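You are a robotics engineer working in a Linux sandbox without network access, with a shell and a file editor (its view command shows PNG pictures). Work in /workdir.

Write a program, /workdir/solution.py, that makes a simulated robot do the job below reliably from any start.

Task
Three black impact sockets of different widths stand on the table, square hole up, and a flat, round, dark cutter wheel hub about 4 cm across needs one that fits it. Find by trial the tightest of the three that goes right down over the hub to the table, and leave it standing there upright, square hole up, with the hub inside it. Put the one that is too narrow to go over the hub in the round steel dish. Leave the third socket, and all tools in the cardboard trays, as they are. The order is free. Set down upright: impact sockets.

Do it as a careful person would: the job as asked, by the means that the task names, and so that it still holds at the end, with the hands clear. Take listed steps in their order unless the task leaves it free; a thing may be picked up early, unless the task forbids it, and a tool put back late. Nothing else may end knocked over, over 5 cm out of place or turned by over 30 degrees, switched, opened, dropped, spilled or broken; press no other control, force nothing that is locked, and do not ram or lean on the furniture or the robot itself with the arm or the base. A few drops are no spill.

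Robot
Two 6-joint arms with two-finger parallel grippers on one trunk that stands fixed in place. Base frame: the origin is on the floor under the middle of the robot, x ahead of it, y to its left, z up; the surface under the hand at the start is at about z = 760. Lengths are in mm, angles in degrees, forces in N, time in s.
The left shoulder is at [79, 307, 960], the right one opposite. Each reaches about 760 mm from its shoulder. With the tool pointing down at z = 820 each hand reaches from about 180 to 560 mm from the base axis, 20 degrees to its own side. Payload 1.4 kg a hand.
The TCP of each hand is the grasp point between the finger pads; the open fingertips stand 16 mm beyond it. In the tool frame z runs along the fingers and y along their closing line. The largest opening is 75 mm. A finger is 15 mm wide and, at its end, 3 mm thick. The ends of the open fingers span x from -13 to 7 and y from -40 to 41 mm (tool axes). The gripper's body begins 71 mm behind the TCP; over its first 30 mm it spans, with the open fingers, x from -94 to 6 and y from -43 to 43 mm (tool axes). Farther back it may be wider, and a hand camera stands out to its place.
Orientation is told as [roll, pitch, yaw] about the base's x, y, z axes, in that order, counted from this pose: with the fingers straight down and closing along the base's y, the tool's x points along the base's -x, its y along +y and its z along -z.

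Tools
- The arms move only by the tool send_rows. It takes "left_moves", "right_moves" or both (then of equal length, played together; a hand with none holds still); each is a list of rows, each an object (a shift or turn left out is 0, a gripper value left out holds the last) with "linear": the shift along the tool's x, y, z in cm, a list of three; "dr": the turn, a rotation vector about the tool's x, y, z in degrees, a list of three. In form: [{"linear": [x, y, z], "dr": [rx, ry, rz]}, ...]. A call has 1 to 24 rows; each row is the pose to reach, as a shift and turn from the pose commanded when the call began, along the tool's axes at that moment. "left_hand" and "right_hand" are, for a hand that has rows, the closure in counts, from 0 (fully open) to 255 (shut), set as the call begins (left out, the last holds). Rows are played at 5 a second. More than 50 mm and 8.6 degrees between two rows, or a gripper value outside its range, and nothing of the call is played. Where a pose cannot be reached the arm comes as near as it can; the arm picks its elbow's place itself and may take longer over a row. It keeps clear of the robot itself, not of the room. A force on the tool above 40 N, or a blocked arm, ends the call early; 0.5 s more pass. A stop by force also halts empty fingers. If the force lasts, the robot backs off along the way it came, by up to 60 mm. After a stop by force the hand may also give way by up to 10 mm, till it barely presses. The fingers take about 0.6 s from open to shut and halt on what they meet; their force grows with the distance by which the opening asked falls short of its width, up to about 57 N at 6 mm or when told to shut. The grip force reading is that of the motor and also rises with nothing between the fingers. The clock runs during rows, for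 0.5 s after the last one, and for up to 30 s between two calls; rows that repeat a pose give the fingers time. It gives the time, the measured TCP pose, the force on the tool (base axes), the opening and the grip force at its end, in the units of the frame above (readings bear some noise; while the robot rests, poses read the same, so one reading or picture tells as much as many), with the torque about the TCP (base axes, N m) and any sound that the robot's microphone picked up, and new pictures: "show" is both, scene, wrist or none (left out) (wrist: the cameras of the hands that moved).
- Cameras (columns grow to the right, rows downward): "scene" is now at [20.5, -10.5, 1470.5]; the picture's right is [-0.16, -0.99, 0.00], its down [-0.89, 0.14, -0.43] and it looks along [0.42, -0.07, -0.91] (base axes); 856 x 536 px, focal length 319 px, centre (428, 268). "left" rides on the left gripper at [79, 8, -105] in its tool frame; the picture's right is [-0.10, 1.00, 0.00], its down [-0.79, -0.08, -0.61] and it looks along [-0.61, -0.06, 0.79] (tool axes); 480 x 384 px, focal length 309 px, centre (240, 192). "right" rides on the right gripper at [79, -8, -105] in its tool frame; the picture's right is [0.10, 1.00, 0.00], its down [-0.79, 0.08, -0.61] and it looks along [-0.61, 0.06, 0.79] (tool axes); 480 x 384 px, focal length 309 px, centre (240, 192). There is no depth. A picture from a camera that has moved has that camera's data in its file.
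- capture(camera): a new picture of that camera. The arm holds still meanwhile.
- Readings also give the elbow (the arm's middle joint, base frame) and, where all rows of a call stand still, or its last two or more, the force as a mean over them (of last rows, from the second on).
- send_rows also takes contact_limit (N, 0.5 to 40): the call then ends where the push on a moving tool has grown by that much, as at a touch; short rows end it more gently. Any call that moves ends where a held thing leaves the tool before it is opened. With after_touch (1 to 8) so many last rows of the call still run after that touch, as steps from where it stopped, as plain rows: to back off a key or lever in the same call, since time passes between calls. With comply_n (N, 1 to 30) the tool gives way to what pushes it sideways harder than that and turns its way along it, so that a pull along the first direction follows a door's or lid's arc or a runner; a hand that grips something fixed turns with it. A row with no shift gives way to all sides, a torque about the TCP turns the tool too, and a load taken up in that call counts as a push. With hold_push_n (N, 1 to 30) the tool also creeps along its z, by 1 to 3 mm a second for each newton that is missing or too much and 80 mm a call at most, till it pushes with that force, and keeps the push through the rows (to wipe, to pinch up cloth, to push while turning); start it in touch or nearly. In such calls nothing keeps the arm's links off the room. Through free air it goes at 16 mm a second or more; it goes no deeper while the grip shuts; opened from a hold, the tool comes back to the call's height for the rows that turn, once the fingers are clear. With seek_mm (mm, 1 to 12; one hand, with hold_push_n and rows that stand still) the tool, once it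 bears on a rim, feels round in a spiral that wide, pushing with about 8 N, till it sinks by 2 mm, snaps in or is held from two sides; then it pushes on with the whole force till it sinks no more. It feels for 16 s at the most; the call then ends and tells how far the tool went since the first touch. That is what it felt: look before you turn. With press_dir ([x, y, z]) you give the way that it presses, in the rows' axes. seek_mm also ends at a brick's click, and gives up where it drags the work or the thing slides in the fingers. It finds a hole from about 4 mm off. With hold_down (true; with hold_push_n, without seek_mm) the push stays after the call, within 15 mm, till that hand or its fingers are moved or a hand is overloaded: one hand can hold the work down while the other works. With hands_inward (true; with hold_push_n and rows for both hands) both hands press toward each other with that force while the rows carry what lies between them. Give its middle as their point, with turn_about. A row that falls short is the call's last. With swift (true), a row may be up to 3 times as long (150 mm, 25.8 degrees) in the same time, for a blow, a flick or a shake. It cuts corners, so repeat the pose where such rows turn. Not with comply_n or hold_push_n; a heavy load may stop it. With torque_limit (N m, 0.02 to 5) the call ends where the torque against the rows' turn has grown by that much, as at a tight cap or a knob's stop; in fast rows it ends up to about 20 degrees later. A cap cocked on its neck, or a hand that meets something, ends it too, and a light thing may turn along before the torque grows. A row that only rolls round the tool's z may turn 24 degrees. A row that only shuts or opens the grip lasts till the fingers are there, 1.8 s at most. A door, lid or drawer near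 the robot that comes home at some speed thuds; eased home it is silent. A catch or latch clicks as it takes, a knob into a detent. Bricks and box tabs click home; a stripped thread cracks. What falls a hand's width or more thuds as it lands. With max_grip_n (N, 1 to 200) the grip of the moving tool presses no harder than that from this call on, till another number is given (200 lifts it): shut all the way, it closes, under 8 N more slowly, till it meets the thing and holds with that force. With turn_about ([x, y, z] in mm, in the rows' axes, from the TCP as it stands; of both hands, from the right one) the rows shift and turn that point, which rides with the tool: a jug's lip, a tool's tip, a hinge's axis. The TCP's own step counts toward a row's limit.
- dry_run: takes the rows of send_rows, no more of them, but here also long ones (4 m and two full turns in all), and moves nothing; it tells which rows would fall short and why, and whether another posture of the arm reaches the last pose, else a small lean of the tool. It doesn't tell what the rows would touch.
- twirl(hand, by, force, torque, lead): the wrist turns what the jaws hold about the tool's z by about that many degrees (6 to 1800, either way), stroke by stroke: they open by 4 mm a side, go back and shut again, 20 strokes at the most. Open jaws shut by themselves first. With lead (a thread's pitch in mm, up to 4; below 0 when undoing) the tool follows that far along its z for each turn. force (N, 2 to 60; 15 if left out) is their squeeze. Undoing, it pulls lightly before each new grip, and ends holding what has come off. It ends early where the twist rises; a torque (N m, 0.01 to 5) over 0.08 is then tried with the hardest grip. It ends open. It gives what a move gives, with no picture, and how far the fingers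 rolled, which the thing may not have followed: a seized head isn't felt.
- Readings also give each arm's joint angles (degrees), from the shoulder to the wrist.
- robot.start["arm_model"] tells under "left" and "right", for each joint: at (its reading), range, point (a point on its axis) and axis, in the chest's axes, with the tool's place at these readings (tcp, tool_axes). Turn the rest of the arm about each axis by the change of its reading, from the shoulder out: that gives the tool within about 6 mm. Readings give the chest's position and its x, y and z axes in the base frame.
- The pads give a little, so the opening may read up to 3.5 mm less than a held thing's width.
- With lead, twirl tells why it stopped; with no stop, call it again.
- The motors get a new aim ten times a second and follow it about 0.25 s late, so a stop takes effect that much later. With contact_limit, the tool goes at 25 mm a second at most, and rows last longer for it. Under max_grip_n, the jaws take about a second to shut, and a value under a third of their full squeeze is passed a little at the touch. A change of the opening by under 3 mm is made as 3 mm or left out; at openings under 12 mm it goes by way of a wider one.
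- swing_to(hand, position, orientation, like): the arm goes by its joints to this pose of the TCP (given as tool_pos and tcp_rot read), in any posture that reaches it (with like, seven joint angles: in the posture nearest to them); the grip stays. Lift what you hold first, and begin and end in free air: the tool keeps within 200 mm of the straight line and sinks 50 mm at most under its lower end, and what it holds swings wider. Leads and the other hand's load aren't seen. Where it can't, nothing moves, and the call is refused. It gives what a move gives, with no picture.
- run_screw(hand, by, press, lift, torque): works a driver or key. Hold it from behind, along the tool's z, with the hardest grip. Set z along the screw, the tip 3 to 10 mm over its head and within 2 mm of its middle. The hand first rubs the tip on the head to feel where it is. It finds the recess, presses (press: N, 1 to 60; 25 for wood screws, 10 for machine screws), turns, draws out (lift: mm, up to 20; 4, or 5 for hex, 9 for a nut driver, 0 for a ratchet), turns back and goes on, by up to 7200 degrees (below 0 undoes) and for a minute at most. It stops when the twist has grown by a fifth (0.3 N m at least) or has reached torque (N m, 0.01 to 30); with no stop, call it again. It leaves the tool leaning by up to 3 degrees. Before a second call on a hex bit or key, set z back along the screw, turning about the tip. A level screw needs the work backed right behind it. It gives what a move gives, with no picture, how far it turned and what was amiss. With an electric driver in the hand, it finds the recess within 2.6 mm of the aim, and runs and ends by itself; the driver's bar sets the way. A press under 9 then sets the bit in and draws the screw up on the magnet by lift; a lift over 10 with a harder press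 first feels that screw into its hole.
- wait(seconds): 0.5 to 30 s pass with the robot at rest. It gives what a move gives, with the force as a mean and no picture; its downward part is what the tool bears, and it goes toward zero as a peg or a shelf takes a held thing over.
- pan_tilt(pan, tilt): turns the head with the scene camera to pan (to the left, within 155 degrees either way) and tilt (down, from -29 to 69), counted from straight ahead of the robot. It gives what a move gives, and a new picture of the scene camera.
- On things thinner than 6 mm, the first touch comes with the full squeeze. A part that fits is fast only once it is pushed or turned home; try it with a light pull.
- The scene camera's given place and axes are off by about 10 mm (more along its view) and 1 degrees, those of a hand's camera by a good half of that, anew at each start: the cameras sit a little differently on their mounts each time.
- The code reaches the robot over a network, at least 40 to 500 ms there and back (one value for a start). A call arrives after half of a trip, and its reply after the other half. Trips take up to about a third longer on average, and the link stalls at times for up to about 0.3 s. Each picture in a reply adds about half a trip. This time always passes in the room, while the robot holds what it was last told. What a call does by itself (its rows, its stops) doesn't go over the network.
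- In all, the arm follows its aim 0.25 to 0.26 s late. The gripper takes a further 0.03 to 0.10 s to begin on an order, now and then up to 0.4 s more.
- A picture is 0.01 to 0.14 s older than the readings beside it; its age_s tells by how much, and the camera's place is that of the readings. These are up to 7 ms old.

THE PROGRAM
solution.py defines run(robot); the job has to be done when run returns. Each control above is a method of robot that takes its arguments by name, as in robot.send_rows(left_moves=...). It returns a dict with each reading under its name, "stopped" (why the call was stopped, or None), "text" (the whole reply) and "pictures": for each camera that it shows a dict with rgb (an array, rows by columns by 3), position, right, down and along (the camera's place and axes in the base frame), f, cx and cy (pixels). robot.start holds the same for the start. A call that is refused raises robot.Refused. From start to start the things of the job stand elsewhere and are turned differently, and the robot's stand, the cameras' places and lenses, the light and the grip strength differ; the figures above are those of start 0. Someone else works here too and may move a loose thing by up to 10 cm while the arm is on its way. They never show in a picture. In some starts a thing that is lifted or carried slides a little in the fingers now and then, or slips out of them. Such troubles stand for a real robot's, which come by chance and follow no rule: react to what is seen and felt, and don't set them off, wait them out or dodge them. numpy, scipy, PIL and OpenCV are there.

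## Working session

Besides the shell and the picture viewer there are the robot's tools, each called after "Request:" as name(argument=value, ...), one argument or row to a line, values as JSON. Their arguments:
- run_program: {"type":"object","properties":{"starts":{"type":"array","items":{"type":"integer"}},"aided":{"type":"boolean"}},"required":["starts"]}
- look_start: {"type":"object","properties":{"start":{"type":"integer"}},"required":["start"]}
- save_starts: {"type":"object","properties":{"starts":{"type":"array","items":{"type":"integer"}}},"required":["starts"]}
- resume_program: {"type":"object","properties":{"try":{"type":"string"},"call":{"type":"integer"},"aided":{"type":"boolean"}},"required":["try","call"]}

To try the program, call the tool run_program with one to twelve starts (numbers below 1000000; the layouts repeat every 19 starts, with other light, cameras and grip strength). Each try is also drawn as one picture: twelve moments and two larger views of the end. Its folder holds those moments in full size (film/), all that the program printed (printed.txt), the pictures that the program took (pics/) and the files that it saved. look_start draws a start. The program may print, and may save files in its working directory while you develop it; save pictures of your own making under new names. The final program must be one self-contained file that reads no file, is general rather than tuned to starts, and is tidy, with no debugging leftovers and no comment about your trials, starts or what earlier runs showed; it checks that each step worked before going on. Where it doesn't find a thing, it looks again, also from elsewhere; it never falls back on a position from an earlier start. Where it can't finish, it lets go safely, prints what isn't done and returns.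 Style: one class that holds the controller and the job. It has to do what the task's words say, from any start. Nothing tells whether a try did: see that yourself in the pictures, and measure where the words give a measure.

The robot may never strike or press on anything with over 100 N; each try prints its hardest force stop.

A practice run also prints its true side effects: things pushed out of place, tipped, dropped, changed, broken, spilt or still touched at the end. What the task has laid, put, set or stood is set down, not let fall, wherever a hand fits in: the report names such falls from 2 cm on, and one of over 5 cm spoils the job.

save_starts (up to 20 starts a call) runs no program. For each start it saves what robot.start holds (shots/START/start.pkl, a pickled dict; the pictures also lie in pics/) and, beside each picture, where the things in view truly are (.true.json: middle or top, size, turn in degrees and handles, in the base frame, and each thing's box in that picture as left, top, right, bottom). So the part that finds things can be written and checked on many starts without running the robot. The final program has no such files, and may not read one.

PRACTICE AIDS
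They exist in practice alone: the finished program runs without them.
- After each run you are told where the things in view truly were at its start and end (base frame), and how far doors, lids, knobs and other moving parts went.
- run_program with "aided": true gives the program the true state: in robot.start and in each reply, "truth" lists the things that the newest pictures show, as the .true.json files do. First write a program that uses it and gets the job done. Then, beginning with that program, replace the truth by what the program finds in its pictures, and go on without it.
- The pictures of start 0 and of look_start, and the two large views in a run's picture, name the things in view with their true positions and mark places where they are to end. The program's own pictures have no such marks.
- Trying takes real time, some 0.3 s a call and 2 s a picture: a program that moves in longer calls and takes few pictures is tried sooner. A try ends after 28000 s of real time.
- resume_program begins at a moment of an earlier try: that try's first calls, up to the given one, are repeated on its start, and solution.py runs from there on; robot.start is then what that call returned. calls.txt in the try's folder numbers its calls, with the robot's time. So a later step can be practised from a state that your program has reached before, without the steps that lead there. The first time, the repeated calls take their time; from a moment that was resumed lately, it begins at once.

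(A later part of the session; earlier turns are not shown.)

View /tmp/m.png

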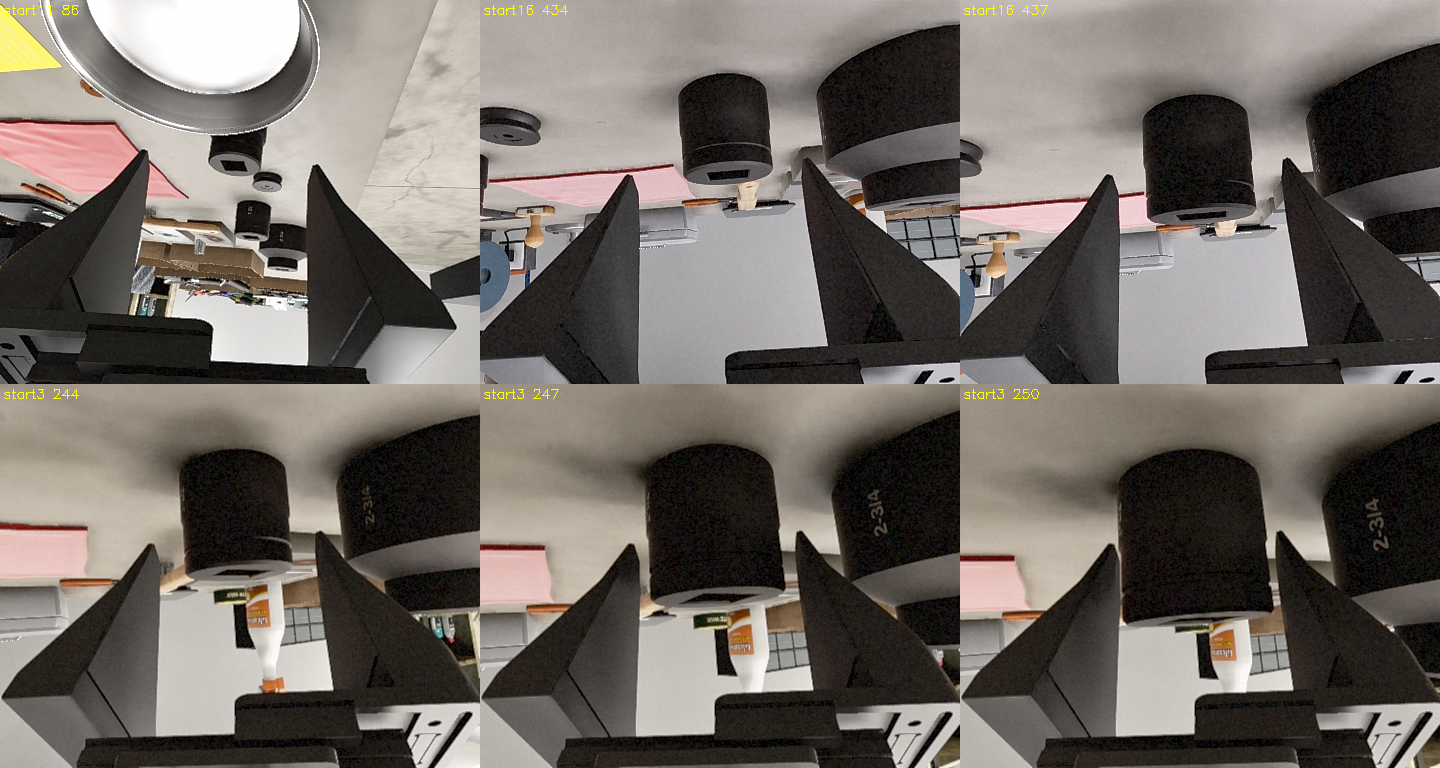

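```bash
cd /workdir; ls; ls dev; wc -l dev/main.py; sed -n 1,420p dev/main.py
```

```text
dev
pics
runs
shots
solution.py
start0
base.py
cal.py
calls.py
chk.py
dishstat.py
dv.py
e1.py
e10.py
e2.py
e3.py
e4.py
e5.py
e6.py
e7.py
e8.py
e9.py
fitshow.py
fr.py
hubstat.py
id1.py
id2.py
jt.py
kin.py
main.py
main_v1.py
main_v2.py
mk.py
mont.py
scenestat.py
settle.py
show.py
slips.py
sum.py
vis.py
wrap.py
zoom.py
815 dev/main.py
"""Tries impact sockets on a cutter wheel hub, from the narrowest up.

The one that stays on top of the hub goes into the steel dish; the next one is
left standing over the hub. Lengths are in mm, angles in degrees, forces in N.
"""
import cv2
import numpy as np
from scipy.spatial.transform import Rotation as Rot

UP = np.array([0.0, 0.0, 1.0])
TABLE = 760.0

# The parts, as (radius, height) from the foot up.
PROFILES = {
    "narrow": [(23.5, 0), (24.75, 1.2), (24.75, 28.6), (22.65, 31.3), (22.65, 54.3), (20.7, 56)],
    "middle": [(29.0, 0), (30, 1.1), (30, 25.8), (29.1, 31.2), (29.1, 54.2), (27.3, 56)],
    "wide": [(51, 0), (52, 1), (52, 48), (27, 58), (27, 82), (25, 84)],
    "hub": [(18.6, 0), (19.5, 1.2), (19.5, 2.7), (17.6, 7.2), (19.5, 11.8), (19.5, 13.1), (18.4, 14.5)],
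}
RADIUS = {"narrow": 25.0, "middle": 30.0, "wide": 52.0, "hub": 20.0, "dish": 76.0}
HUB_HEIGHT = 14.0
DISH_RIM, DISH_FLOOR = (73.0, 41.0), (62.5, 13.5)
WEIGHT = {"narrow": 5.5, "middle": 8.4}
GRIP_HEIGHT = {"narrow": 38.0, "middle": 34.0}
PITCHES, BEST_PITCH, FLATTEST_WORK = (26, 32, 38, 44, 48, 52, 55, 58, 61), 44, 55

# The robot. Points are in the tool frame.
SIDES = {"left": 1, "right": -1}
JOINTS = [0, 1, 3, 4, 5, 6]
STIFFNESS = np.array([80.0, 80, 80, 12, 12, 12])  # N m / rad
FRICTION = np.array([0.1, 0.75, 0.5, 0.35, 0.05, 0.05])  # as the joints' lag
EASY_ELBOW, STRAIGHTEST_ELBOW = 48.0, 20.0  # between these the readings grow loose and slow
NEAREST_REACH = 295.0
FINGERS_DOWN = np.diag([-1.0, 1.0, -1.0])
PAD_MIDDLE = np.array([0.0, 0.0, -2.0])
FINGER_OUTLINE = np.array([(5.1, 44.2, -8), (4.9, 40.1, 16), (4.9, 37.4, 16), (-6.9, 37.5, 16), (-27.4, 37.5, -10)])
HAND_BALLS = np.array([(x, s * y, z, r) for s in (1, -1) for x, y, z, r in [
    (2, 39, 13, 3), (-6, 39, 13, 3), (1, 41, -6, 5), (-18, 41, -6, 5), (-3, 46, -30, 9),
    (-8, 54, -60, 14), (-8, 25, -75, 14), (45, 0, -115, 20), (85, 8, -113, 32)]], float)

APPROACH = [(75, 48), (40, 25), (12, 8), (0, 0)]  # (back, up) from the grip
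# The socket comes down short of the hub, near rim low, and hooks it: (ahead, height over the hub, lean).
HOVER_AHEAD, HOVER_LEAN = -4.0, 7.0
HOOK = [(-4, 0, 7), (-1, -1, 7), (3, -2, 7), (1.5, -7, 3.5), (0, -12, 0)]
SURVEYS = [(0, 55, 440), (20, 50, 520), (-20, 50, 520)]  # pan, tilt, y of the parked hands


def unit(vectors):
    return vectors / np.maximum(np.linalg.norm(vectors, axis=-1, keepdims=True), 1e-9)


def flat(vector):
    return vector * [1, 1, 0]


def span(vector):
    """Horizontal length."""
    return float(np.hypot(vector[0], vector[1]))


def tilt_of(axis):
    return float(np.degrees(np.arccos(np.clip(axis[2], -1, 1))))


def righting(axis):
    """The smallest rotation that sets this axis upright."""
    return Rot.from_rotvec(unit(np.cross(axis, UP)) * np.radians(tilt_of(axis))).as_matrix()


def tool_frame(heading, pitch):
    """The tool's axes, with the fingers raised by pitch from straight down toward heading."""
    return Rot.from_euler("yz", [-pitch, heading], degrees=True).as_matrix() @ FINGERS_DOWN


def heading_of(frame):
    return float(np.degrees(np.arctan2(-frame[0, 1], frame[1, 1])))


def pitch_of(frame):
    return 180 - tilt_of(frame[:, 2])


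def strain(angles):
    """By how much the elbow is straighter than is easy."""
    return max(0.0, EASY_ELBOW - angles[2])


def between(start, end, parts):
    """Poses at these parts of the straight way from one (position, frame) to another."""
    turn = Rot.from_matrix(end[1] @ start[1].T).as_rotvec()
    return [(start[0] + part * (end[0] - start[0]), Rot.from_rotvec(part * turn).as_matrix() @ start[1])
            for part in parts]


def grid(centre, spans, steps):
    ranges = [np.arange(-int(a / b), int(a / b) + 1) * b for a, b in zip(spans, steps)]
    return centre + np.stack(np.meshgrid(*ranges, indexing="ij"), -1).reshape(-1, 3)


def circle(radius, phi):
    return radius * np.column_stack([np.cos(phi), np.sin(phi), 0 * phi])


def surface(profile):
    """Points about 1 mm apart on the solid of revolution with this profile."""
    corners = np.array(profile, float)
    rings = [np.linspace(a, b, int(np.linalg.norm(b - a)) + 1, endpoint=False) for a, b in zip(corners, corners[1:])]
    radius, height = np.vstack(rings + [corners[-1:]]).T
    phi = np.linspace(0, 2 * np.pi, 180, endpoint=False)[:, None]
    return np.stack([radius * np.cos(phi), radius * np.sin(phi), height + 0 * phi], -1).reshape(-1, 3)


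SURFACES = {name: surface(profile) for name, profile in PROFILES.items()}


def make_view(picture):
    """A picture's brightness and thin bright lines, with its camera."""
    rgb = np.asarray(picture["rgb"], np.float32)
    grey = cv2.GaussianBlur(0.5 * (rgb.max(2) + rgb.mean(2)), (0, 0), 0.6)
    ridges = np.clip(cv2.morphologyEx(grey, cv2.MORPH_TOPHAT, np.ones((5, 5))) / 20, 0, 1)
    return {"grey": grey, "shine": cv2.GaussianBlur(ridges, (0, 0), 0.9),
            "eye": np.array(picture["position"], float),
            "axes": Rot.from_matrix([picture["right"], picture["down"], picture["along"]]).as_matrix(),
            "f": picture["f"], "centre": np.array([picture["cx"], picture["cy"]]) - 0.5}


def project(view, points):
    local = (points - view["eye"]) @ view["axes"].T
    return view["f"] * local[..., :2] / np.maximum(local[..., 2:], 1.0) + view["centre"]


def sample(view, pixels, layer="grey"):
    """Values at a table of pixels; NaN outside the picture and where it is hidden."""
    return np.vstack([cv2.remap(view[layer], part.astype(np.float32), None, cv2.INTER_LINEAR, borderValue=np.nan)
                      for part in np.array_split(pixels, len(pixels) // 30000 + 1)])


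def hide(view, polygon):
    """The view with this polygon blanked out."""
    mask = cv2.fillPoly(np.zeros(view["grey"].shape, np.uint8), [np.round(polygon).astype(np.int32)], 1)
    return dict(view, grey=np.where(mask > 0, np.float32(np.nan), view["grey"]))


def outline(view, name, foot, axis=UP, count=120):
    """The thing's points on its outline (counted from its foot), their pixels and outward normals."""
    points = SURFACES[name] @ righting(axis)
    pixels = project(view, foot + points)
    offset = pixels - project(view, foot + axis * PROFILES[name][-1][1] / 2)
    sector = (np.arctan2(offset[:, 1], offset[:, 0]) / (2 * np.pi) % 1 * count).astype(int)
    order = np.lexsort((-np.hypot(*offset.T), sector))
    keep = order[np.unique(sector[order], return_index=True)[1]]
    along = np.roll(pixels[keep], -1, 0) - np.roll(pixels[keep], 1, 0)
    return points[keep], pixels[keep], unit(along[:, ::-1] * [1, -1])


def edge_merits(view, pixels, normals, gap):
    outer, inner = sample(view, pixels + gap * normals), sample(view, pixels - gap * normals)
    return np.clip(2.5 * (outer - inner) / (outer + inner + 20), -0.3, 1)


def shape_merits(view, name, feet, axis=UP, gap=1.5):
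    """How well a dark thing of this shape explains the picture at each of these neighbouring places."""
    points, _, normals = outline(view, name, feet.mean(0), axis, 48)
    pixels = project(view, feet[:, None] + points)
    middle = pixels.mean(1, keepdims=True)
    body = np.fmax(sample(view, 0.75 * pixels + 0.25 * middle), sample(view, 0.35 * pixels + 0.65 * middle))
    merits = edge_merits(view, pixels, normals, gap) - np.nan_to_num(np.clip((body - 90) / 60, 0, 1))
    return np.nansum(merits, 1) / np.maximum(np.isfinite(merits).sum(1), 0.7 * len(points))


def shine_merits(view, feet):
    """How well the picture shows the dish's two shiny rings, with smooth ground beside them."""
    away = np.arctan2(*(feet.mean(0) - view["eye"])[1::-1])

    def shine(radius, height, arc=np.pi, count=48):
        ring = circle(radius, away + np.linspace(-arc, arc, count, endpoint=False)) + height * UP
        return np.nan_to_num(sample(view, project(view, feet[:, None] + ring), "shine")).mean(1)

    rings = 0.65 * shine(*DISH_RIM) + 0.35 * shine(*DISH_FLOOR, 1.2, 20)
    ground = 0.6 * shine(DISH_RIM[0] + 14, DISH_RIM[1]) + 0.4 * shine(DISH_FLOOR[0] - 14, DISH_FLOOR[1], 1.2, 20)
    return rings - ground


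def ring_merits(view, feet, gap):
    """How well the picture shows the edges of the dish's rim and floor."""
    phi, merits = np.linspace(0, 2 * np.pi, 60, endpoint=False), []
    for radius, height in ((DISH_RIM[0] + 1.5, DISH_RIM[1]), (DISH_RIM[0] - 1.5, DISH_RIM[1]), DISH_FLOOR):
        pixels = project(view, feet[:, None] + circle(radius, phi) + height * UP)
        along = gap * unit(np.roll(pixels, 1, 1) - np.roll(pixels, -1, 1))
        across, lengthwise = [np.clip(np.abs(sample(view, pixels + way) - sample(view, pixels - way)) / 25, 0, 1)
                              for way in (along[..., ::-1] * [1, -1], along)]
        merits.append(np.nansum(across - lengthwise, 1) / np.maximum(np.isfinite(across - lengthwise).sum(1), 15))
    return np.mean(merits, 0)


def peaks(feet, merits, count, apart):
    """The best places that lie at least so far apart."""
    merits, found = merits.copy(), []
    for _ in range(count):
        found.append(feet[merits.argmax()])
        merits[np.linalg.norm(feet - found[-1], axis=1) < apart] = -np.inf
    return found


def candidates(view, name):
    """The likeliest places of the thing on the table, as (merit, foot)."""
    def merits(feet, gap):
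        return shine_merits(view, feet) if name == "dish" else shape_merits(view, name, feet, gap=gap)

    blocks = grid(np.array([600, 0, TABLE]), (300, 600, 0), (100, 100, 1))
    cells = [grid(block, (48, 48, 0), (4, 4, 1)) for block in blocks]
    found = []
    for foot in peaks(np.vstack(cells), np.concatenate([merits(cell, 1.5) for cell in cells]), 6, 40):
        near = grid(foot, (4, 4, 0), (1, 1, 1))
        fine = merits(near, 1.0) + (ring_merits(view, near, 1.0) if name == "dish" else 0)
        found.append((fine.max(), near[fine.argmax()]))
    return found


def find_edges(view, pixels, normals, reach):
    """For each pixel: the way along its normal to a dark-to-light edge, its contrast, and whether it is in view."""
    steps = np.arange(-reach - 2, reach + 2.1, 0.5)
    tangents = normals[:, ::-1] * [1, -1]
    line = pixels[:, None] + steps[:, None] * normals[:, None]
    values = np.mean([sample(view, line + k * tangents[:, None]) for k in (-1, 0, 1)], 0)
    seen = np.isfinite(values).all(1)
    values = np.nan_to_num(values)
    slope = values[:, 4:] - values[:, :-4]
    before, here, after, steps = slope[:, 1:-3], slope[:, 2:-2], slope[:, 3:-1], steps[4:-4]
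    contrast = np.where((here >= before) & (here > after), here / (values[:, :-8] + 25), 0)
    best = np.arange(len(pixels)), (contrast * np.exp(-0.5 * (steps / reach) ** 2)).argmax(1)
    curve = np.minimum(before[best] - 2 * here[best] + after[best], -1e-6)
    shift = steps[best[1]] + 0.25 * np.clip((before[best] - after[best]) / curve, -1, 1)
    return shift, np.maximum(contrast[best], 0), seen


def fit(view, name, foot, axis=UP, lean=4.0, rise=30.0, gripped=False, reaches=(6, 4, 3, 2, 2)):
    """Fits the thing's foot and axis to its outline; lean and rise are how far axis and height may be off."""
    first_foot, first_axis = foot, axis
    stiffness = 1 / np.array([30.0, 30.0, rise, np.radians(lean), np.radians(lean)]) ** 2
    for reach in reaches:
        points, pixels, normals = outline(view, name, foot, axis)
        shift, contrast, seen = find_edges(view, pixels, normals, reach)
        heights = points @ axis
        if gripped:
            seen &= (heights < 24) | (heights > 53)
        sides = righting(axis)[:2]
        moves = [0.1 * way for way in np.eye(3)]
        moves += [0.002 * (np.outer(heights, way) - np.outer(points @ way, axis)) for way in sides]
        slopes = np.column_stack([((project(view, foot + points + move) - pixels) * normals).sum(1) for move in moves])
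        slopes /= [0.1, 0.1, 0.1, 0.002, 0.002]
        drift, step = np.r_[foot - first_foot, sides @ (axis - first_axis)], np.zeros(5)
        for width in np.geomspace(reach, 0.5, 6):
            weight = 4 * seen * np.minimum(2 * contrast, 1) ** 2 / (1 + ((shift - slopes @ step) / width) ** 2) ** 2
            normal = slopes.T @ (weight[:, None] * slopes) + np.diag(stiffness)
            step = np.linalg.solve(normal, slopes.T @ (weight * shift) - stiffness * drift)
        foot, axis = foot + step[:3], unit(axis + step[3:] @ sides)
    agreed = int(((np.abs(shift - slopes @ step) < 0.9) & (contrast > 0.15) & seen).sum())
    return {"foot": foot, "axis": axis, "outline": pixels, "agreed": agreed, "support": agreed / max(seen.sum(), 1),
            "spread": float(np.sqrt(np.trace(np.linalg.inv(normal)[:3, :3])))}


def credible(found):
    return found["support"] > 0.62 and found["agreed"] >= 18


def locate(view, name, foot, spans, axis=UP, **options):
    """The best fit of the thing within so far of foot, or None where the picture does not bear it out."""
    cells = [grid(cell, (12, 12, spans[2]), (4, 4, 2.5))
             for cell in grid(foot, (spans[0], spans[1], 0), (28, 28, 1))]
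    merits = np.concatenate([shape_merits(view, name, cell, axis, 3.0) for cell in cells])
    fits = [fit(view, name, start, axis, **options) for start in peaks(np.vstack(cells), merits, 5, 7)]
    best = max(fits, key=lambda found: found["agreed"] * found["support"] ** 2)
    return best if credible(best) else None


def mount_error(view):
    """The shift of the fingertips from where this view (in the tool frame) expects them, or None."""
    edges = list(zip(FINGER_OUTLINE, FINGER_OUTLINE[1:], (10, 2, 4, 6)))
    points = np.vstack([np.linspace(a, b, count + 2)[1:-1] for a, b, count in edges])
    ahead = np.vstack([np.tile(0.01 * (b - a), (count, 1)) for a, b, count in edges])
    points, ahead = np.vstack([points, points * [1, -1, 1]]), np.vstack([ahead, ahead * [-1, 1, -1]])
    normals = unit(project(view, points + ahead) - project(view, points))[:, ::-1] * [-1, 1]
    shift = np.zeros(3)
    for spans, steps, gap in (((14, 14, 32), (1, 1, 2), 2.5), ((1.5, 1.5, 3), (0.25, 0.25, 0.5), 1.0)):
        shifts = shift + grid(np.zeros(3), spans, steps) @ view["axes"]
        merits = np.nan_to_num(edge_merits(view, project(view, shifts[:, None] + points), normals, gap)).mean(1)
        shift = shifts[merits.argmax()]
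    return shift if merits.max() > 0.3 else None


class SocketJob:
    """The controller of the two soft arms, and the job. A step that fails raises RuntimeError."""

    def __init__(self, robot):
        self.robot = robot
        self.last = robot.start
        self.arms = {side: self.model_arm(side) for side in SIDES}
        self.places = {}
        self.side = None
        self.held = None
        self.too_narrow = False
        self.seated = False

    # Kinematics

    def model_arm(self, side):
        start = self.robot.start
        model, chest = start["arm_model"][side], np.array(start["chest position"])
        angles = np.array(model["at"])[JOINTS]
        limits = np.array(model["range"], float)[JOINTS] + [3, -3]
        limits[2, 0] = STRAIGHTEST_ELBOW
        position, frame = self.reading(side)
        view = make_view(start["pictures"][side])
        return {"at": angles, "limits": limits, "points": np.array(model["point"])[JOINTS] + chest,
                "axes": unit(np.array(model["axis"])[JOINTS]), "tcp": np.array(model["tcp"]) + chest,
                "frame": Rot.from_matrix(np.array(model["tool_axes"]).T).as_matrix(),
                "bend": np.eye(3),  # from the tool's frame as read to its frame as seen
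                "bias": np.zeros(3),  # from where the scene camera sees a thing to where this arm finds it
                "goal": angles, "trim": np.zeros(6), "way": np.zeros(6), "load": 0.0, "parked": None,
                "eye": frame.T @ (view["eye"] - position), "optics": view["axes"] @ frame,
                "eye_shift": np.zeros(3), "backdrop": view["grey"]}

    def reading(self, side):
        turn = Rot.from_euler("xyz", self.last[side + "_tcp_rot"], degrees=True).as_matrix()
        return np.array(self.last[side + "_tool_pos"], float), turn @ FINGERS_DOWN

    def pose(self, side):
        position, frame = self.reading(side)
        return position, frame @ self.arms[side]["bend"]

    def forward(self, side, angles):
        """The tool's position, its frame and the Jacobian at these joint angles."""
        arm = self.arms[side]
        turns = Rot.from_rotvec(arm["axes"] * np.radians(angles - arm["at"])[:, None]).as_matrix()
        frame, origin, points, axes = np.eye(3), np.zeros(3), [], []
        for turn, point, axis in zip(turns, arm["points"], arm["axes"]):
            points.append(frame @ point + origin)
            axes.append(frame @ axis)
            origin, frame = origin + frame @ (point - turn @ point), frame @ turn
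        tcp = frame @ arm["tcp"] + origin
        return tcp, frame @ arm["frame"] @ arm["bend"], np.hstack([np.cross(axes, tcp - np.array(points)), axes]).T

    def solve(self, side, pose, angles):
        """Joint angles that come nearest to the pose, and by how much they miss it."""
        scale, (low, high) = np.array([1, 1, 1, 200, 200, 200.0]), self.arms[side]["limits"].T
        for _ in range(25):
            position, frame, jacobian = self.forward(side, angles)
            error = scale * np.r_[pose[0] - position, Rot.from_matrix(pose[1] @ frame.T).as_rotvec()]
            step = np.linalg.lstsq(scale[:, None] * jacobian, error, rcond=1e-3)[0]
            free = ~(((angles <= low) & (step < 0)) | ((angles >= high) & (step > 0)))
            step = np.degrees(np.linalg.lstsq(scale[:, None] * jacobian * free, error, rcond=1e-3)[0])
            if np.abs(step).max() < 0.002:
                break
            angles = np.clip(angles + step * min(1, 25 / np.abs(step).max()), low, high)
        return angles, np.linalg.norm(error)

    def measured_angles(self, side):
        return np.array(self.last[side + "_joint angles"], float)[JOINTS]

    def goal(self, side):
        return self.forward(side, self.arms[side]["goal"])[:2]

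    # Motion

    def move(self, side, pose, load=None, stride=25.0, free=True):
        """Goes straight to the pose, or as near as the arm reaches, in short steps; the load changes on the way."""
        arm = self.arms[side]
        start, before = self.goal(side), arm["load"]
        load = before if load is None else load
        turn = np.degrees(Rot.from_matrix(pose[1] @ start[1].T).magnitude())
        count = int(np.ceil(max(np.linalg.norm(pose[0] - start[0]) / stride, turn / 12, abs(load - before) / 3, 1)))
        parts = np.arange(1, count + 1) / count
        for part, waypoint in zip(parts, between(start, pose, parts)):
            angles, miss = self.solve(side, waypoint, arm["goal"])
            if miss > 30:
                raise RuntimeError("the %s arm cannot reach that far" % side)
            arm.update(load=before + part * (load - before), parked=None)
            for step in np.linspace(arm["goal"], angles, 2 + int(abs(strain(angles) - strain(arm["goal"])) / 4))[1:]:
                self.aim(side, step, free)

    def aim(self, side, angles, free):
        """Aims past these joint angles by the joints' sag and friction.
        In free air, what the joints still lag is made up for at the next step."""
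        arm = self.arms[side]
        ahead = angles - (self.measured_angles(side) if free else arm["goal"])
        arm.update(goal=angles, way=np.where(np.abs(ahead) > 0.2, np.sign(ahead), arm["way"]))
        sag = np.degrees(-self.forward(side, angles)[2][2] / 1000 * arm["load"] / STIFFNESS)
        self.swing(side, angles - sag - arm["trim"] + arm["way"] * FRICTION)
        if free:
            arm["trim"] = np.clip(arm["trim"] + 0.5 * (self.measured_angles(side) - angles), -1.5, 1.5)

    def swing(self, side, angles):
        """One step in joint space: rows would take a loaded arm's sag for a blockage."""
        position, frame, _ = self.forward(side, angles)
        orientation = Rot.from_matrix(frame @ self.arms[side]["bend"].T @ FINGERS_DOWN).as_euler("xyz", degrees=True)
        self.take(side, self.robot.swing_to(hand=side, position=position.tolist(), orientation=orientation.tolist(),
                                            like=np.insert(angles, 2, 0).tolist()))

    def take(self, side, reply):
        """Books a move's reply and checks that it ran through with the socket still in hand."""
        self.last = reply
        if self.held and not self.gripping():
            self.check_grip()
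        if reply["stopped"]:
            self.rest(side)
            raise RuntimeError(str(reply["stopped"]))

    def gripping(self):
        return self.last[self.side + "_gripper_width"] > 30 and self.last[self.side + "_grasp_force"] > 10

    def check_grip(self):
        """Lets the fingers settle and checks that they still hold the socket."""
        self.last = self.robot.wait(seconds=0.7)
        if not self.gripping():
            self.held = None
            self.fingers(self.side, 0)
            self.rest(self.side)
            raise RuntimeError("the socket left the fingers")
```

```bash
cd /workdir; sed -n 420,900p dev/main.py; cat dev/wrap.py
```

```text
    def rest(self, side):
        """Takes the pose that the arm has got to as its goal."""
        arm = self.arms[side]
        arm.update(goal=self.measured_angles(side), trim=np.zeros(6), way=np.zeros(6),
                   load=arm["load"] if self.held else 0.0)

    def fingers(self, side, closure):
        rows = [{"linear": [0, 0, 0], "dr": [0, 0, 0]}] * 5
        self.take(side, self.robot.send_rows(**{side + "_moves": rows, side + "_hand": closure}))
        return self.last[side + "_gripper_width"]

    def park(self, side, out):
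        """Lifts the empty hand and takes it out of the scene camera's way."""
        arm = self.arms[side]
        if arm["parked"] == out:
            return
        position, frame = self.goal(side)
        if position[2] < TABLE + 130:
            self.move(side, self.standing_off(side, (flat(position) + (TABLE + 140) * UP, frame), 40, 0), stride=40)
        if self.last[side + "_gripper_width"] < 70:
            self.fingers(side, 0)
        self.move(side, (np.array([340, SIDES[side] * out, TABLE + 280]), tool_frame(SIDES[side] * 30, 22)), stride=90)
        arm["parked"] = out

    # Seeing

    def look(self, side):
        """The hand camera's view, placed by the fingertips and levelled by what stood upright in it."""
        arm = self.arms[side]
        self.take(side, self.robot.wait(seconds=0.5 + 0.1 * strain(arm["goal"])))
        view = make_view(self.robot.capture(camera=side)["pictures"][side])
        if self.last[side + "_gripper_width"] > 73 and arm["backdrop"] is not None:
            arm["backdrop"] = np.maximum(arm["backdrop"], view["grey"])
            shift = mount_error(dict(view, grey=arm["backdrop"], eye=arm["eye"], axes=arm["optics"]))
            if shift is not None:
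                arm["eye_shift"] = -shift
        position, frame = self.pose(side)
        return dict(view, eye=position + frame @ (arm["eye"] + arm["eye_shift"]), axes=arm["optics"] @ frame.T)

    def level(self, side, found):
        """Takes the found thing's axis for the vertical; gives its foot in the frame so corrected."""
        position, frame = self.pose(side)
        turn = righting(found["axis"])
        self.arms[side]["bend"] = self.arms[side]["bend"] @ frame.T @ turn @ frame
        return position + turn @ (found["foot"] - position)

    def read_table(self, view):
        """The feet of the job's things that this view shows."""
        places = {}
        merit, foot = max(candidates(view, "dish"), key=lambda found: found[0])
        if merit > 0.48:
            places["dish"] = foot
        for name, least in (("wide", 0.65), ("middle", 0.72), ("narrow", 0.8), ("hub", 0.82)):
            options = candidates(view, name)
            if places and name != "wide":
                options = [(merit - min(span(foot - other) for other in places.values()) // 250 * 0.2, foot)
                           for merit, foot in options]
            if name == "hub" and name in self.places:
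                options = [(merit - (span(foot - self.places[name]) > 150), foot) for merit, foot in options]
            if name == "narrow" and "dish" in places:
                inside = grid(places["dish"] + DISH_FLOOR[1] * UP, (36, 36, 0), (2, 2, 1))
                merits = shape_merits(view, name, inside)
                options.append((merits.max() + 0.4, inside[merits.argmax()]))
            merit, foot = max(options, key=lambda found: found[0])
            if merit > least:
                places[name] = foot
                view = hide(view, outline(view, name, foot)[1])
        if self.seated and "middle" in places:
            places.setdefault("hub", places["middle"])
        for name, foot in self.places.items():
            if name not in places and np.isnan(sample(view, project(view, foot + 7 * UP)[None, None])).all():
                places[name] = foot
        return places

    def survey(self):
        """Finds all five things, looking again with head and hands elsewhere if need be."""
        for pan, tilt, out in SURVEYS:
            for side in sorted(SIDES, key=lambda name: name != self.side):
                self.park(side, out)
            self.last = self.robot.pan_tilt(pan=pan, tilt=tilt)
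            places = self.read_table(make_view(self.last["pictures"]["scene"]))
            missing = {"dish", *PROFILES} - set(places)
            if not missing:
                self.places = places
                return
        raise RuntimeError("not found: " + ", ".join(sorted(missing)))

    def in_hand(self, view):
        """Measures anew how the socket sits in the fingers; gives the view without it."""
        held, (position, frame) = self.held, self.pose(self.side)
        foot, axis = position + frame @ held["foot"], frame @ held["axis"]
        found = fit(view, held["name"], foot, axis, lean=2.0, gripped=True, reaches=(4, 3, 2, 2))
        if found["support"] < 0.55:
            tipped = [Rot.from_rotvec(frame[:, 1] * angle, degrees=True).apply(axis) for angle in (0, -10, 10, -20, 20)]
            fits = [locate(view, held["name"], foot + GRIP_HEIGHT[held["name"]] * (axis - way), (0, 0, 18), way, lean=6.0, gripped=True)
                    for way in tipped]
            found = max([found] + [other for other in fits if other], key=lambda other: other["support"])
        if found["support"] < 0.45:
            self.check_grip()
            return view
        held.update(foot=frame.T @ (found["foot"] - position), axis=frame.T @ found["axis"])
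        return hide(view, found["outline"])

    def mouth(self):
        position, frame = self.pose(self.side)
        return position + frame @ self.held["foot"]

    # Planning

    def clearance(self, poses, ignore, carried=None):
        """The least room that the hand, and the socket it carries, keep at these poses."""
        balls = HAND_BALLS
        if carried:
            rim = circle(30, np.linspace(0, 2 * np.pi, 12, endpoint=False)) @ righting(carried["axis"]) + carried["foot"]
            balls = np.vstack([balls, np.column_stack([rim, np.zeros(len(rim))])])
        points = np.array([position + balls[:, :3] @ frame.T for position, frame in poses])
        height = points[..., 2] - TABLE
        room = (height - balls[:, 3] + 20).min()
        for name, foot in self.places.items():
            if name == ignore:
                continue
            distance = np.linalg.norm(points[..., :2] - foot[:2], axis=-1)
            if name == "dish":
                gaps = [(np.abs(distance - DISH_RIM[0] + 3) - 6, height - DISH_RIM[1] - 1)]
            else:
                gaps = [(distance - radius, height - top) for radius, top in PROFILES[name]]
            for beside, above in gaps:
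                apart = np.hypot(np.maximum(beside, 0), np.maximum(above, 0)) + np.minimum(np.maximum(beside, above), 0)
                room = min(room, (apart - balls[:, 3]).min())
        return room

    @staticmethod
    def grip_pose(name, foot, frame):
        """The hand round the socket; the flatter it lies, the higher it must be for its camera."""
        height = max(GRIP_HEIGHT[name], 34 + 1.2 * (pitch_of(frame) - 50))
        return foot + height * UP - frame @ PAD_MIDDLE, frame

    def standing_off(self, side, pose, back, up):
        """The pose drawn back and up; higher instead, where it would come too near the shoulder."""
        way, shoulder = unit(flat(pose[1][:, 2])), self.arms[side]["points"][0]
        lacking = np.clip(NEAREST_REACH - span(pose[0] - back * way - shoulder), 0, 0.7 * back)
        return pose[0] - (back - lacking) * way + (up + 0.4 * lacking) * UP, pose[1]

    def best_heading(self, side, name, foot, pitch):
        """(cost, heading, strain) of the best way to stand the socket at foot with this arm and pitch."""
        arm = self.arms[side]
        away = foot - arm["points"][0]
        options, best = [], (np.inf, 0.0, np.inf)
        for offset in range(-60, 61, 10) if span(away) < 780 else ():
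            heading = np.degrees(np.arctan2(away[1], away[0])) + offset
            grip = self.grip_pose(name, foot, tool_frame(heading, pitch))
            crowding = max(0.0, 22 - self.clearance([self.standing_off(side, grip, *step) for step in APPROACH], name))
            options.append((0.3 * abs(offset) + 0.15 * crowding ** 2 + 0.05 * span(away), heading))
        for cost, heading in sorted(options):
            if cost < best[0]:
                pose = self.grip_pose(name, foot + arm["bias"] + 25 * UP, tool_frame(heading, pitch))
                angles, miss = self.solve(side, pose, arm["at"])
                if miss < 20:
                    best = min(best, (cost + 1.5 * strain(angles) ** 2 + 100 * miss, heading, strain(angles) + miss))
        return best

    def plan(self, name, stops, sides=SIDES):
        """The arm and tool frames that best suit the socket's place and its stops; no frame for a stop too far."""
        options = []
        for side in sides:
            for pitch in PITCHES:
                total, heading, _ = self.best_heading(side, name, self.places[name], pitch)
                frames = [tool_frame(heading, pitch)]
                for stop, forfeit in zip(stops, (400, 200)):
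                    cost, heading, strained = self.best_heading(side, name, stop, pitch)
                    workable = strained < 8 and pitch <= FLATTEST_WORK
                    total += cost if workable else forfeit
                    frames.append(tool_frame(heading, pitch) if workable else None)
                options.append((total + 0.8 * abs(pitch - BEST_PITCH), side, frames))
        total, side, frames = min(options, key=lambda option: option[0])
        if not np.isfinite(total):
            raise RuntimeError("the %s socket is out of reach" % name)
        return side, frames

    # Handling

    def sight(self, name, foot, spans):
        """Finds the standing socket with the hand's camera."""
        found = locate(self.look(self.side), name, foot, spans)
        if not found or np.linalg.norm(found["foot"] - foot) > 16 + np.linalg.norm(spans[:2]):
            raise RuntimeError("the %s socket is not where it was" % name)
        return found

    def pick(self, name, stops):
        """Closes in on the socket, with a look before each step, and grips it; gives the planned frames."""
        side, frames = self.plan(name, stops)
        self.side, arm, place = side, self.arms[side], self.places[name]
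        foot = place + arm["bias"]
        position, frame = self.standing_off(side, self.grip_pose(name, foot, frames[0]), 125, 80)
        bearing = np.degrees(np.arctan2(span(foot - position) + 125, position[2] - foot[2] + 35))
        self.move(side, (position, tool_frame(heading_of(frame), min(bearing - 20, pitch_of(frame)))), stride=70)
        foot = self.level(side, self.sight(name, foot, (30, 30, 40)))
        for number, step in enumerate(APPROACH + APPROACH[-1:] * 6):
            self.move(side, self.standing_off(side, self.grip_pose(name, foot, frames[0]), *step), stride=45)
            found = self.sight(name, foot, (0, 0, 15 + strain(arm["goal"])))
            foot = self.level(side, found) if number < 2 else found["foot"]
            if span(place - self.places["hub"]) > 40 and (number == 0 or strain(arm["goal"]) < 4):
                arm["bias"] = foot - place
            if number == 0:
                frames = self.plan(name, stops, [side])[1]
            error = self.grip_pose(name, foot, frames[0])[0] - self.pose(side)[0]
            back, aside, down = error @ tool_frame(heading_of(frames[0]), 0)
            if abs(aside) < 2 and np.linalg.norm(error) < 3.5:
                break
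        if abs(aside) > 6 or abs(down) > 7 or not -15 < back < 7:
            raise RuntimeError("the hand does not settle round the %s socket" % name)
        if abs(self.fingers(side, 255) - 2 * PROFILES[name][-2][0]) > 5:
            self.fingers(side, 0)
            raise RuntimeError("the fingers missed the %s socket" % name)
        position, frame = self.pose(side)
        self.held = {"name": name, "foot": frame.T @ (foot - position) * [1, 0, 1], "axis": frame.T @ UP}
        self.in_hand(self.look(side))
        self.rest(side)
        position, frame = self.goal(side)
        self.move(side, (position + 3 * UP, frame), load=WEIGHT[name], free=False)
        return frames[1:]

    def holding_pose(self, mouth, frame, axis=UP):
        """The pose near this frame that has the held socket's mouth there and its axis along axis."""
        frame = righting(axis).T @ righting(frame @ self.held["axis"]) @ frame
        return mouth - frame @ self.held["foot"], frame

    def lift(self, height):
        """Raises the socket's mouth to at least this height, drawing a stretched arm in as it goes."""
        arm = self.arms[self.side]
        inward = unit(flat(arm["points"][0] - self.mouth()))
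        place = flat(self.mouth()) + height * UP + strain(arm["goal"]) * inward
        for _ in range(3):
            if self.mouth()[2] < height - 4:
                self.move(self.side, self.holding_pose(place, self.goal(self.side)[1]), stride=15)

    def carry(self, foot, frame):
        """Carries the socket to over foot, as low as the things on the way allow."""
        held, start, bias = self.held, self.mouth(), self.arms[self.side]["bias"]
        for rise in (30, 44, 58, 72, 100):
            height = (TABLE + bias[2] + rise) * UP
            first = self.holding_pose(flat(start) + height, self.goal(self.side)[1])
            final = self.holding_pose(flat(foot) + height, frame)
            poses = [(position - bias, turned) for position, turned in between(first, final, np.linspace(0, 1, 16))]
            if self.clearance(poses, held["name"], held) > 12:
                break
        self.lift(height[2])
        self.in_hand(self.look(self.side))
        self.move(self.side, final, stride=30)

    def stand(self, foot, frame):
        """Lowers the socket till the ground bears it, and lets go if that is at foot's height."""
        side = self.side
        for _ in range(12):
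            gap = self.mouth()[2] - foot[2]
            if gap < 1.5 or self.pose(side)[0][2] - self.goal(side)[0][2] > 12:
                break
            self.move(side, self.holding_pose(foot + max(gap - 9, -2) * UP, frame), free=gap > 14)
        self.rest(side)
        self.move(side, self.goal(side), load=0.0, free=False)
        self.in_hand(self.look(side))
        if self.mouth()[2] - foot[2] > 8:
            self.move(side, self.goal(side), load=WEIGHT[self.held["name"]], free=False)
            return False
        self.let_go()
        return True

    def let_go(self):
        side, self.held = self.side, None
        if self.fingers(side, 0) < 70:
            raise RuntimeError("the fingers do not open")
        self.rest(side)
        self.move(side, self.standing_off(side, self.goal(side), 45, 30), stride=20)

    def find_hub(self, frame):
        """Carries the socket to beside the hub, from where the hand's camera sees all of it."""
        hub = self.places["hub"] + self.arms[self.side]["bias"]
        ahead = unit(flat(frame[:, 2]))
        aside = np.cross(UP, ahead)
        self.carry(hub - 18 * ahead + np.copysign(58, (self.mouth() - hub) @ aside) * aside, frame)
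        found = locate(self.in_hand(self.look(self.side)), "hub", hub, (30, 30, 20), lean=2.0)
        if not found or found["spread"] > 1.5:
            raise RuntimeError("the hub is not where it was")
        return found["foot"]

    def track_hub(self, hub):
        """The hub's foot by a new picture from above it, or None where that does not show it."""
        view = self.in_hand(self.look(self.side))
        found = fit(view, "hub", hub, lean=1.5, rise=1.0, reaches=(7, 5, 3, 2, 2))
        if not credible(found):
            found = locate(view, "hub", hub, (0, 0, 0), lean=1.5, rise=1.0)
        if found and abs(found["foot"][2] - hub[2]) < 4.5:
            return found["foot"] + HUB_HEIGHT * (found["axis"] - UP)
        return None

    def over_hub(self, hub, frame, ahead, height, lean, free):
        way, lean = unit(flat(frame[:, 2])), np.radians(lean)
        mouth = hub + ahead * way + (HUB_HEIGHT + height) * UP
        self.move(self.side, self.holding_pose(mouth, frame, np.cos(lean) * UP - np.sin(lean) * way), free=free)

    def try_on_hub(self, frame):
        """Centres the held socket over the hub and lowers it; gives the hub's foot and whether it went down."""
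        hub, way, seen = self.find_hub(frame), unit(flat(frame[:, 2])), False
        self.over_hub(hub, frame, HOVER_AHEAD, 20, HOVER_LEAN, True)
        for height in (14, 10, 7, 7, 7, 7):
            self.over_hub(hub, frame, HOVER_AHEAD, height, HOVER_LEAN, True)
            found = self.track_hub(hub)
            if found is not None:
                hub, seen = found, True
            miss = self.mouth() - hub - HOVER_AHEAD * way - HUB_HEIGHT * UP
            if miss[2] < 9 and abs(miss @ way) < 2.5 and abs(np.cross(way, miss)[2]) < 1.3:
                break
        if not seen:
            raise RuntimeError("the hub is not under the socket")
        for step in HOOK:
            self.over_hub(hub, frame, *step, False)
        self.in_hand(self.look(self.side))
        return hub, self.mouth()[2] - hub[2] < 0.6 * HUB_HEIGHT

    def put_in_dish(self, frame):
        dish = self.places["dish"] + self.arms[self.side]["bias"]
        self.carry(dish, frame)
        feet = grid(dish, (100, 100, 4), (3, 3, 4))
        shift = flat(feet[ring_merits(self.in_hand(self.look(self.side)), feet, 2.0).argmax()] - dish)
        if span(shift) > 32 or not self.stand(dish + 0.7 * shift + DISH_FLOOR[1] * UP, frame):
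            raise RuntimeError("the dish is not where it was")

    def set_aside(self):
        """Stands the held socket on the table between dish and wide socket, where both arms reach it well."""
        side, name, bias = self.side, self.held["name"], self.arms[self.side]["bias"]
        pitch = pitch_of(self.holding_pose(self.mouth(), self.goal(side)[1])[1])
        line = np.linspace(self.places["dish"], self.places["wide"], 36)
        spots = np.vstack([line + [shift, 0, 0] for shift in (-20, 20)])
        for other, foot in self.places.items():
            if other != name:
                spots = spots[np.linalg.norm((spots - foot)[:, :2], axis=1) > RADIUS[other] + RADIUS[name] + 24]
        costs = [self.best_heading(side, name, spot, pitch)[0] + 0.2 * span(spot + bias - self.mouth())
                 + max(600, *[span(spot - arm["points"][0]) for arm in self.arms.values()]) for spot in spots]
        for spot in peaks(spots, -np.array(costs), 3, 45):
            frame = tool_frame(self.best_heading(side, name, spot, pitch)[1], pitch)
            self.carry(spot + bias, frame)
            if self.stand(spot + bias, frame):
                return
        raise RuntimeError("there is no free place for the socket")

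    # The job

    def narrow_in_dish(self):
        return span(self.places["narrow"] - self.places["dish"]) < 40

    def take_narrow(self):
        """Tries the narrow socket on the hub and takes it to the dish, as far as one arm can."""
        hub, dish = self.places["hub"] + HUB_HEIGHT * UP, self.places["dish"] + DISH_FLOOR[1] * UP
        frames = self.pick("narrow", [dish] if self.too_narrow else [hub, dish])
        if not self.too_narrow and frames[0] is not None:
            if self.try_on_hub(frames[0])[1]:
                raise RuntimeError("the narrowest socket came down beside the hub")
            self.too_narrow = True
        if self.too_narrow and frames[-1] is not None:
            self.put_in_dish(frames[-1])

    def take_middle(self):
        """Tries the middle socket on the hub, if this arm reaches that, and leaves it there once it is down."""
        frame, = self.pick("middle", [self.places["hub"]])
        if frame is None:
            return
        for _ in range(4):
            foot, down = self.try_on_hub(frame)
            if down and self.stand(flat(self.mouth()) + foot[2] * UP, frame):
                self.seated = True
                return
        raise RuntimeError("the middle socket does not go down over the hub")

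    def run(self):
        """Looks at the table and does the next thing that it calls for, till nothing is left."""
        for _ in range(14):
            try:
                if self.held:
                    self.set_aside()
                self.survey()
                self.seated = self.seated and span(self.places["middle"] - self.places["hub"]) < 30
                if not self.narrow_in_dish():
                    self.take_narrow()
                elif not self.seated:
                    self.take_middle()
                else:
                    print("Done: the narrowest socket is in the dish, the next stands over the hub.")
                    return
            except (RuntimeError, self.robot.Refused) as trouble:
                print("Starting over:", trouble)
        print("Not done.")


def run(robot):
    SocketJob(robot).run()


# ---- development wrapper ----
import pickle, traceback
class Tap:
    def __init__(s, robot):
        s.r = robot; s.start = robot.start; s.Refused = robot.Refused; s.log = [('start', robot.start)]; s.tag = ''; s.notes = []; s.t = 0; s.truth = {}
        s.keep(robot.start)
    def keep(s, r):
        s.t = r.get('t', s.t)
        for o in r.get('truth') or []:
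            for k, n in (('loose impact', 'narrow'), ('large impact', 'middle'), ('cutter wheel', 'hub'), ('steel parts', 'dish'), ('giant', 'wide')):
                if o['name'].startswith(k) and 'centre' in o: s.truth[n] = (np.array(o['centre']) - [0, 0, {'hub': 7, 'dish': 21, 'wide': 42}.get(n, 28)], o.get('tilt'))
    def __getattr__(s, name):
        def call(**kw):
            r = getattr(s.r, name)(**kw); s.keep(r)
            s.log.append((s.tag, {**{k: v for k, v in r.items() if k != 'text'}, 'call': name, 'kw': kw})); return r
        return call
    def say(s, *a): s.notes.append('%3d %5.1f ' % (len(s.log) - 1, s.t) + ' '.join(str(x) for x in a))
def _trace(name, after=None):
    f = getattr(SocketJob, name)
    def g(self, *a, **kw):
        old = self.robot.tag; self.robot.tag = old + '/' + name
        try:
            r = f(self, *a, **kw)
        except Exception as e:
            if not hasattr(e, 'told'): e.told = self.robot.say('EXC', self.robot.tag, repr(e))
            raise
        finally:
            self.robot.tag = old
        if after: after(self, r, *a, **kw)
        return r
    setattr(SocketJob, name, g)
def _tr(j, n): return j.robot.truth.get(n, (np.full(3, np.nan), None))
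_trace('survey', lambda j, r: j.robot.say('survey', {k: (v - _tr(j, k)[0] if j.robot.truth else v).round().tolist() for k, v in j.places.items()}))
_trace('plan', lambda j, r, *a: j.robot.say('plan', r[0], 'pitch', round(180 - tilt_of(r[1][0][:, 2])), [None if f is None else round(heading_of(f)) for f in r[1]]))
_trace('pick', lambda j, r, *a: j.robot.say('picked eye', j.arms[j.side]['eye_shift'], 'bend', Rot.from_matrix(j.arms[j.side]['bend']).as_rotvec(degrees=True), 'bias', j.arms[j.side]['bias'], 'w', j.last[j.side + '_gripper_width'], 'q3', round(j.measured_angles(j.side)[2])))
_trace('in_hand', lambda j, r, *a: j.robot.say('  inhand', j.held['foot'] + 40 * j.held['axis'], 'tilt', np.degrees((j.pose(j.side)[1] @ j.held['axis'])[:2]), 'true', *_tr(j, j.held['name']), 'mouth', j.mouth()))
def _hub(j, r, *a):
    t = _tr(j, j.held['name'])[0] - _tr(j, 'hub')[0] + 28 * (UP - j.pose(j.side)[1] @ j.held['axis'])
    if r is not None: j.robot.say('  hub rel', j.mouth() - r - 14 * UP, 'true', t - [0, 0, 14])
    else: j.robot.say('  hub none, true', t - [0, 0, 14])
_trace('find_hub', _hub); _trace('track_hub', _hub)
_trace('stand', lambda j, r, foot, *a: j.robot.say('stood', r, 'aim', foot, 'true', {k: (v[0].tolist(), v[1]) for k, v in j.robot.truth.items() if k in ('narrow', 'middle')}))
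_trace('try_on_hub', lambda j, r, *a: j.robot.say('trial', r[1], j.mouth() - r[0], 'true', *_tr(j, j.held['name']), 'hub', _tr(j, 'hub')[0]))
for _n in ('carry', 'lift', 'let_go', 'put_in_dish', 'set_aside', 'over_hub', 'park'): _trace(_n)
def _look(j, r, side):
    j.robot.log[-1][1]['view'] = {k: r[k] for k in ('eye', 'axes')}; j.robot.log[-1][1]['held'] = dict(j.held) if j.held else None; j.robot.log[-1][1]['pose'] = j.pose(side)
_trace('look', _look)
def _move(j, r, side, *a, **kw):
    j.robot.log[-1][1]['arm'] = {k: np.copy(j.arms[side][k]) for k in ('goal', 'load')}; j.robot.log[-1][1]['meas'] = j.measured_angles(side)
_trace('move', _move)
def _swing(j, r, side, angles):
    m = j.measured_angles(side); j.robot.log[-1][1].update(aim=np.copy(angles), meas=m, side=side, lever=-j.forward(side, m)[2][2] / 1000, J=j.forward(side, m)[2])
_trace('swing', _swing)
_locate = locate
def locate(view, name, foot, spans, *a, **kw):
    r = _locate(view, name, foot, spans, *a, **kw)
    if name != 'hub' and _tap: _tap.say('  locate', name, *(('d', r['foot'] - foot, 'ax', np.degrees(r['axis'][:2]), 'sup %.2f n %d' % (r['support'], r['agreed'])) if r else ('none',)), 'true', _tap.truth.get(name, [0])[0])
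    return r
_tap = None
def run(robot):
    global _tap
    np.set_printoptions(suppress=True, precision=1, linewidth=200, floatmode='fixed')
    _tap = tap = Tap(robot)
    try:
        SocketJob(tap).run()
    except Exception:
        traceback.print_exc(limit=-3)
    finally:
        pickle.dump(tap.log, open('log.pkl', 'wb')); open('notes.txt', 'w').write('\n'.join(tap.notes) + '\n')
```

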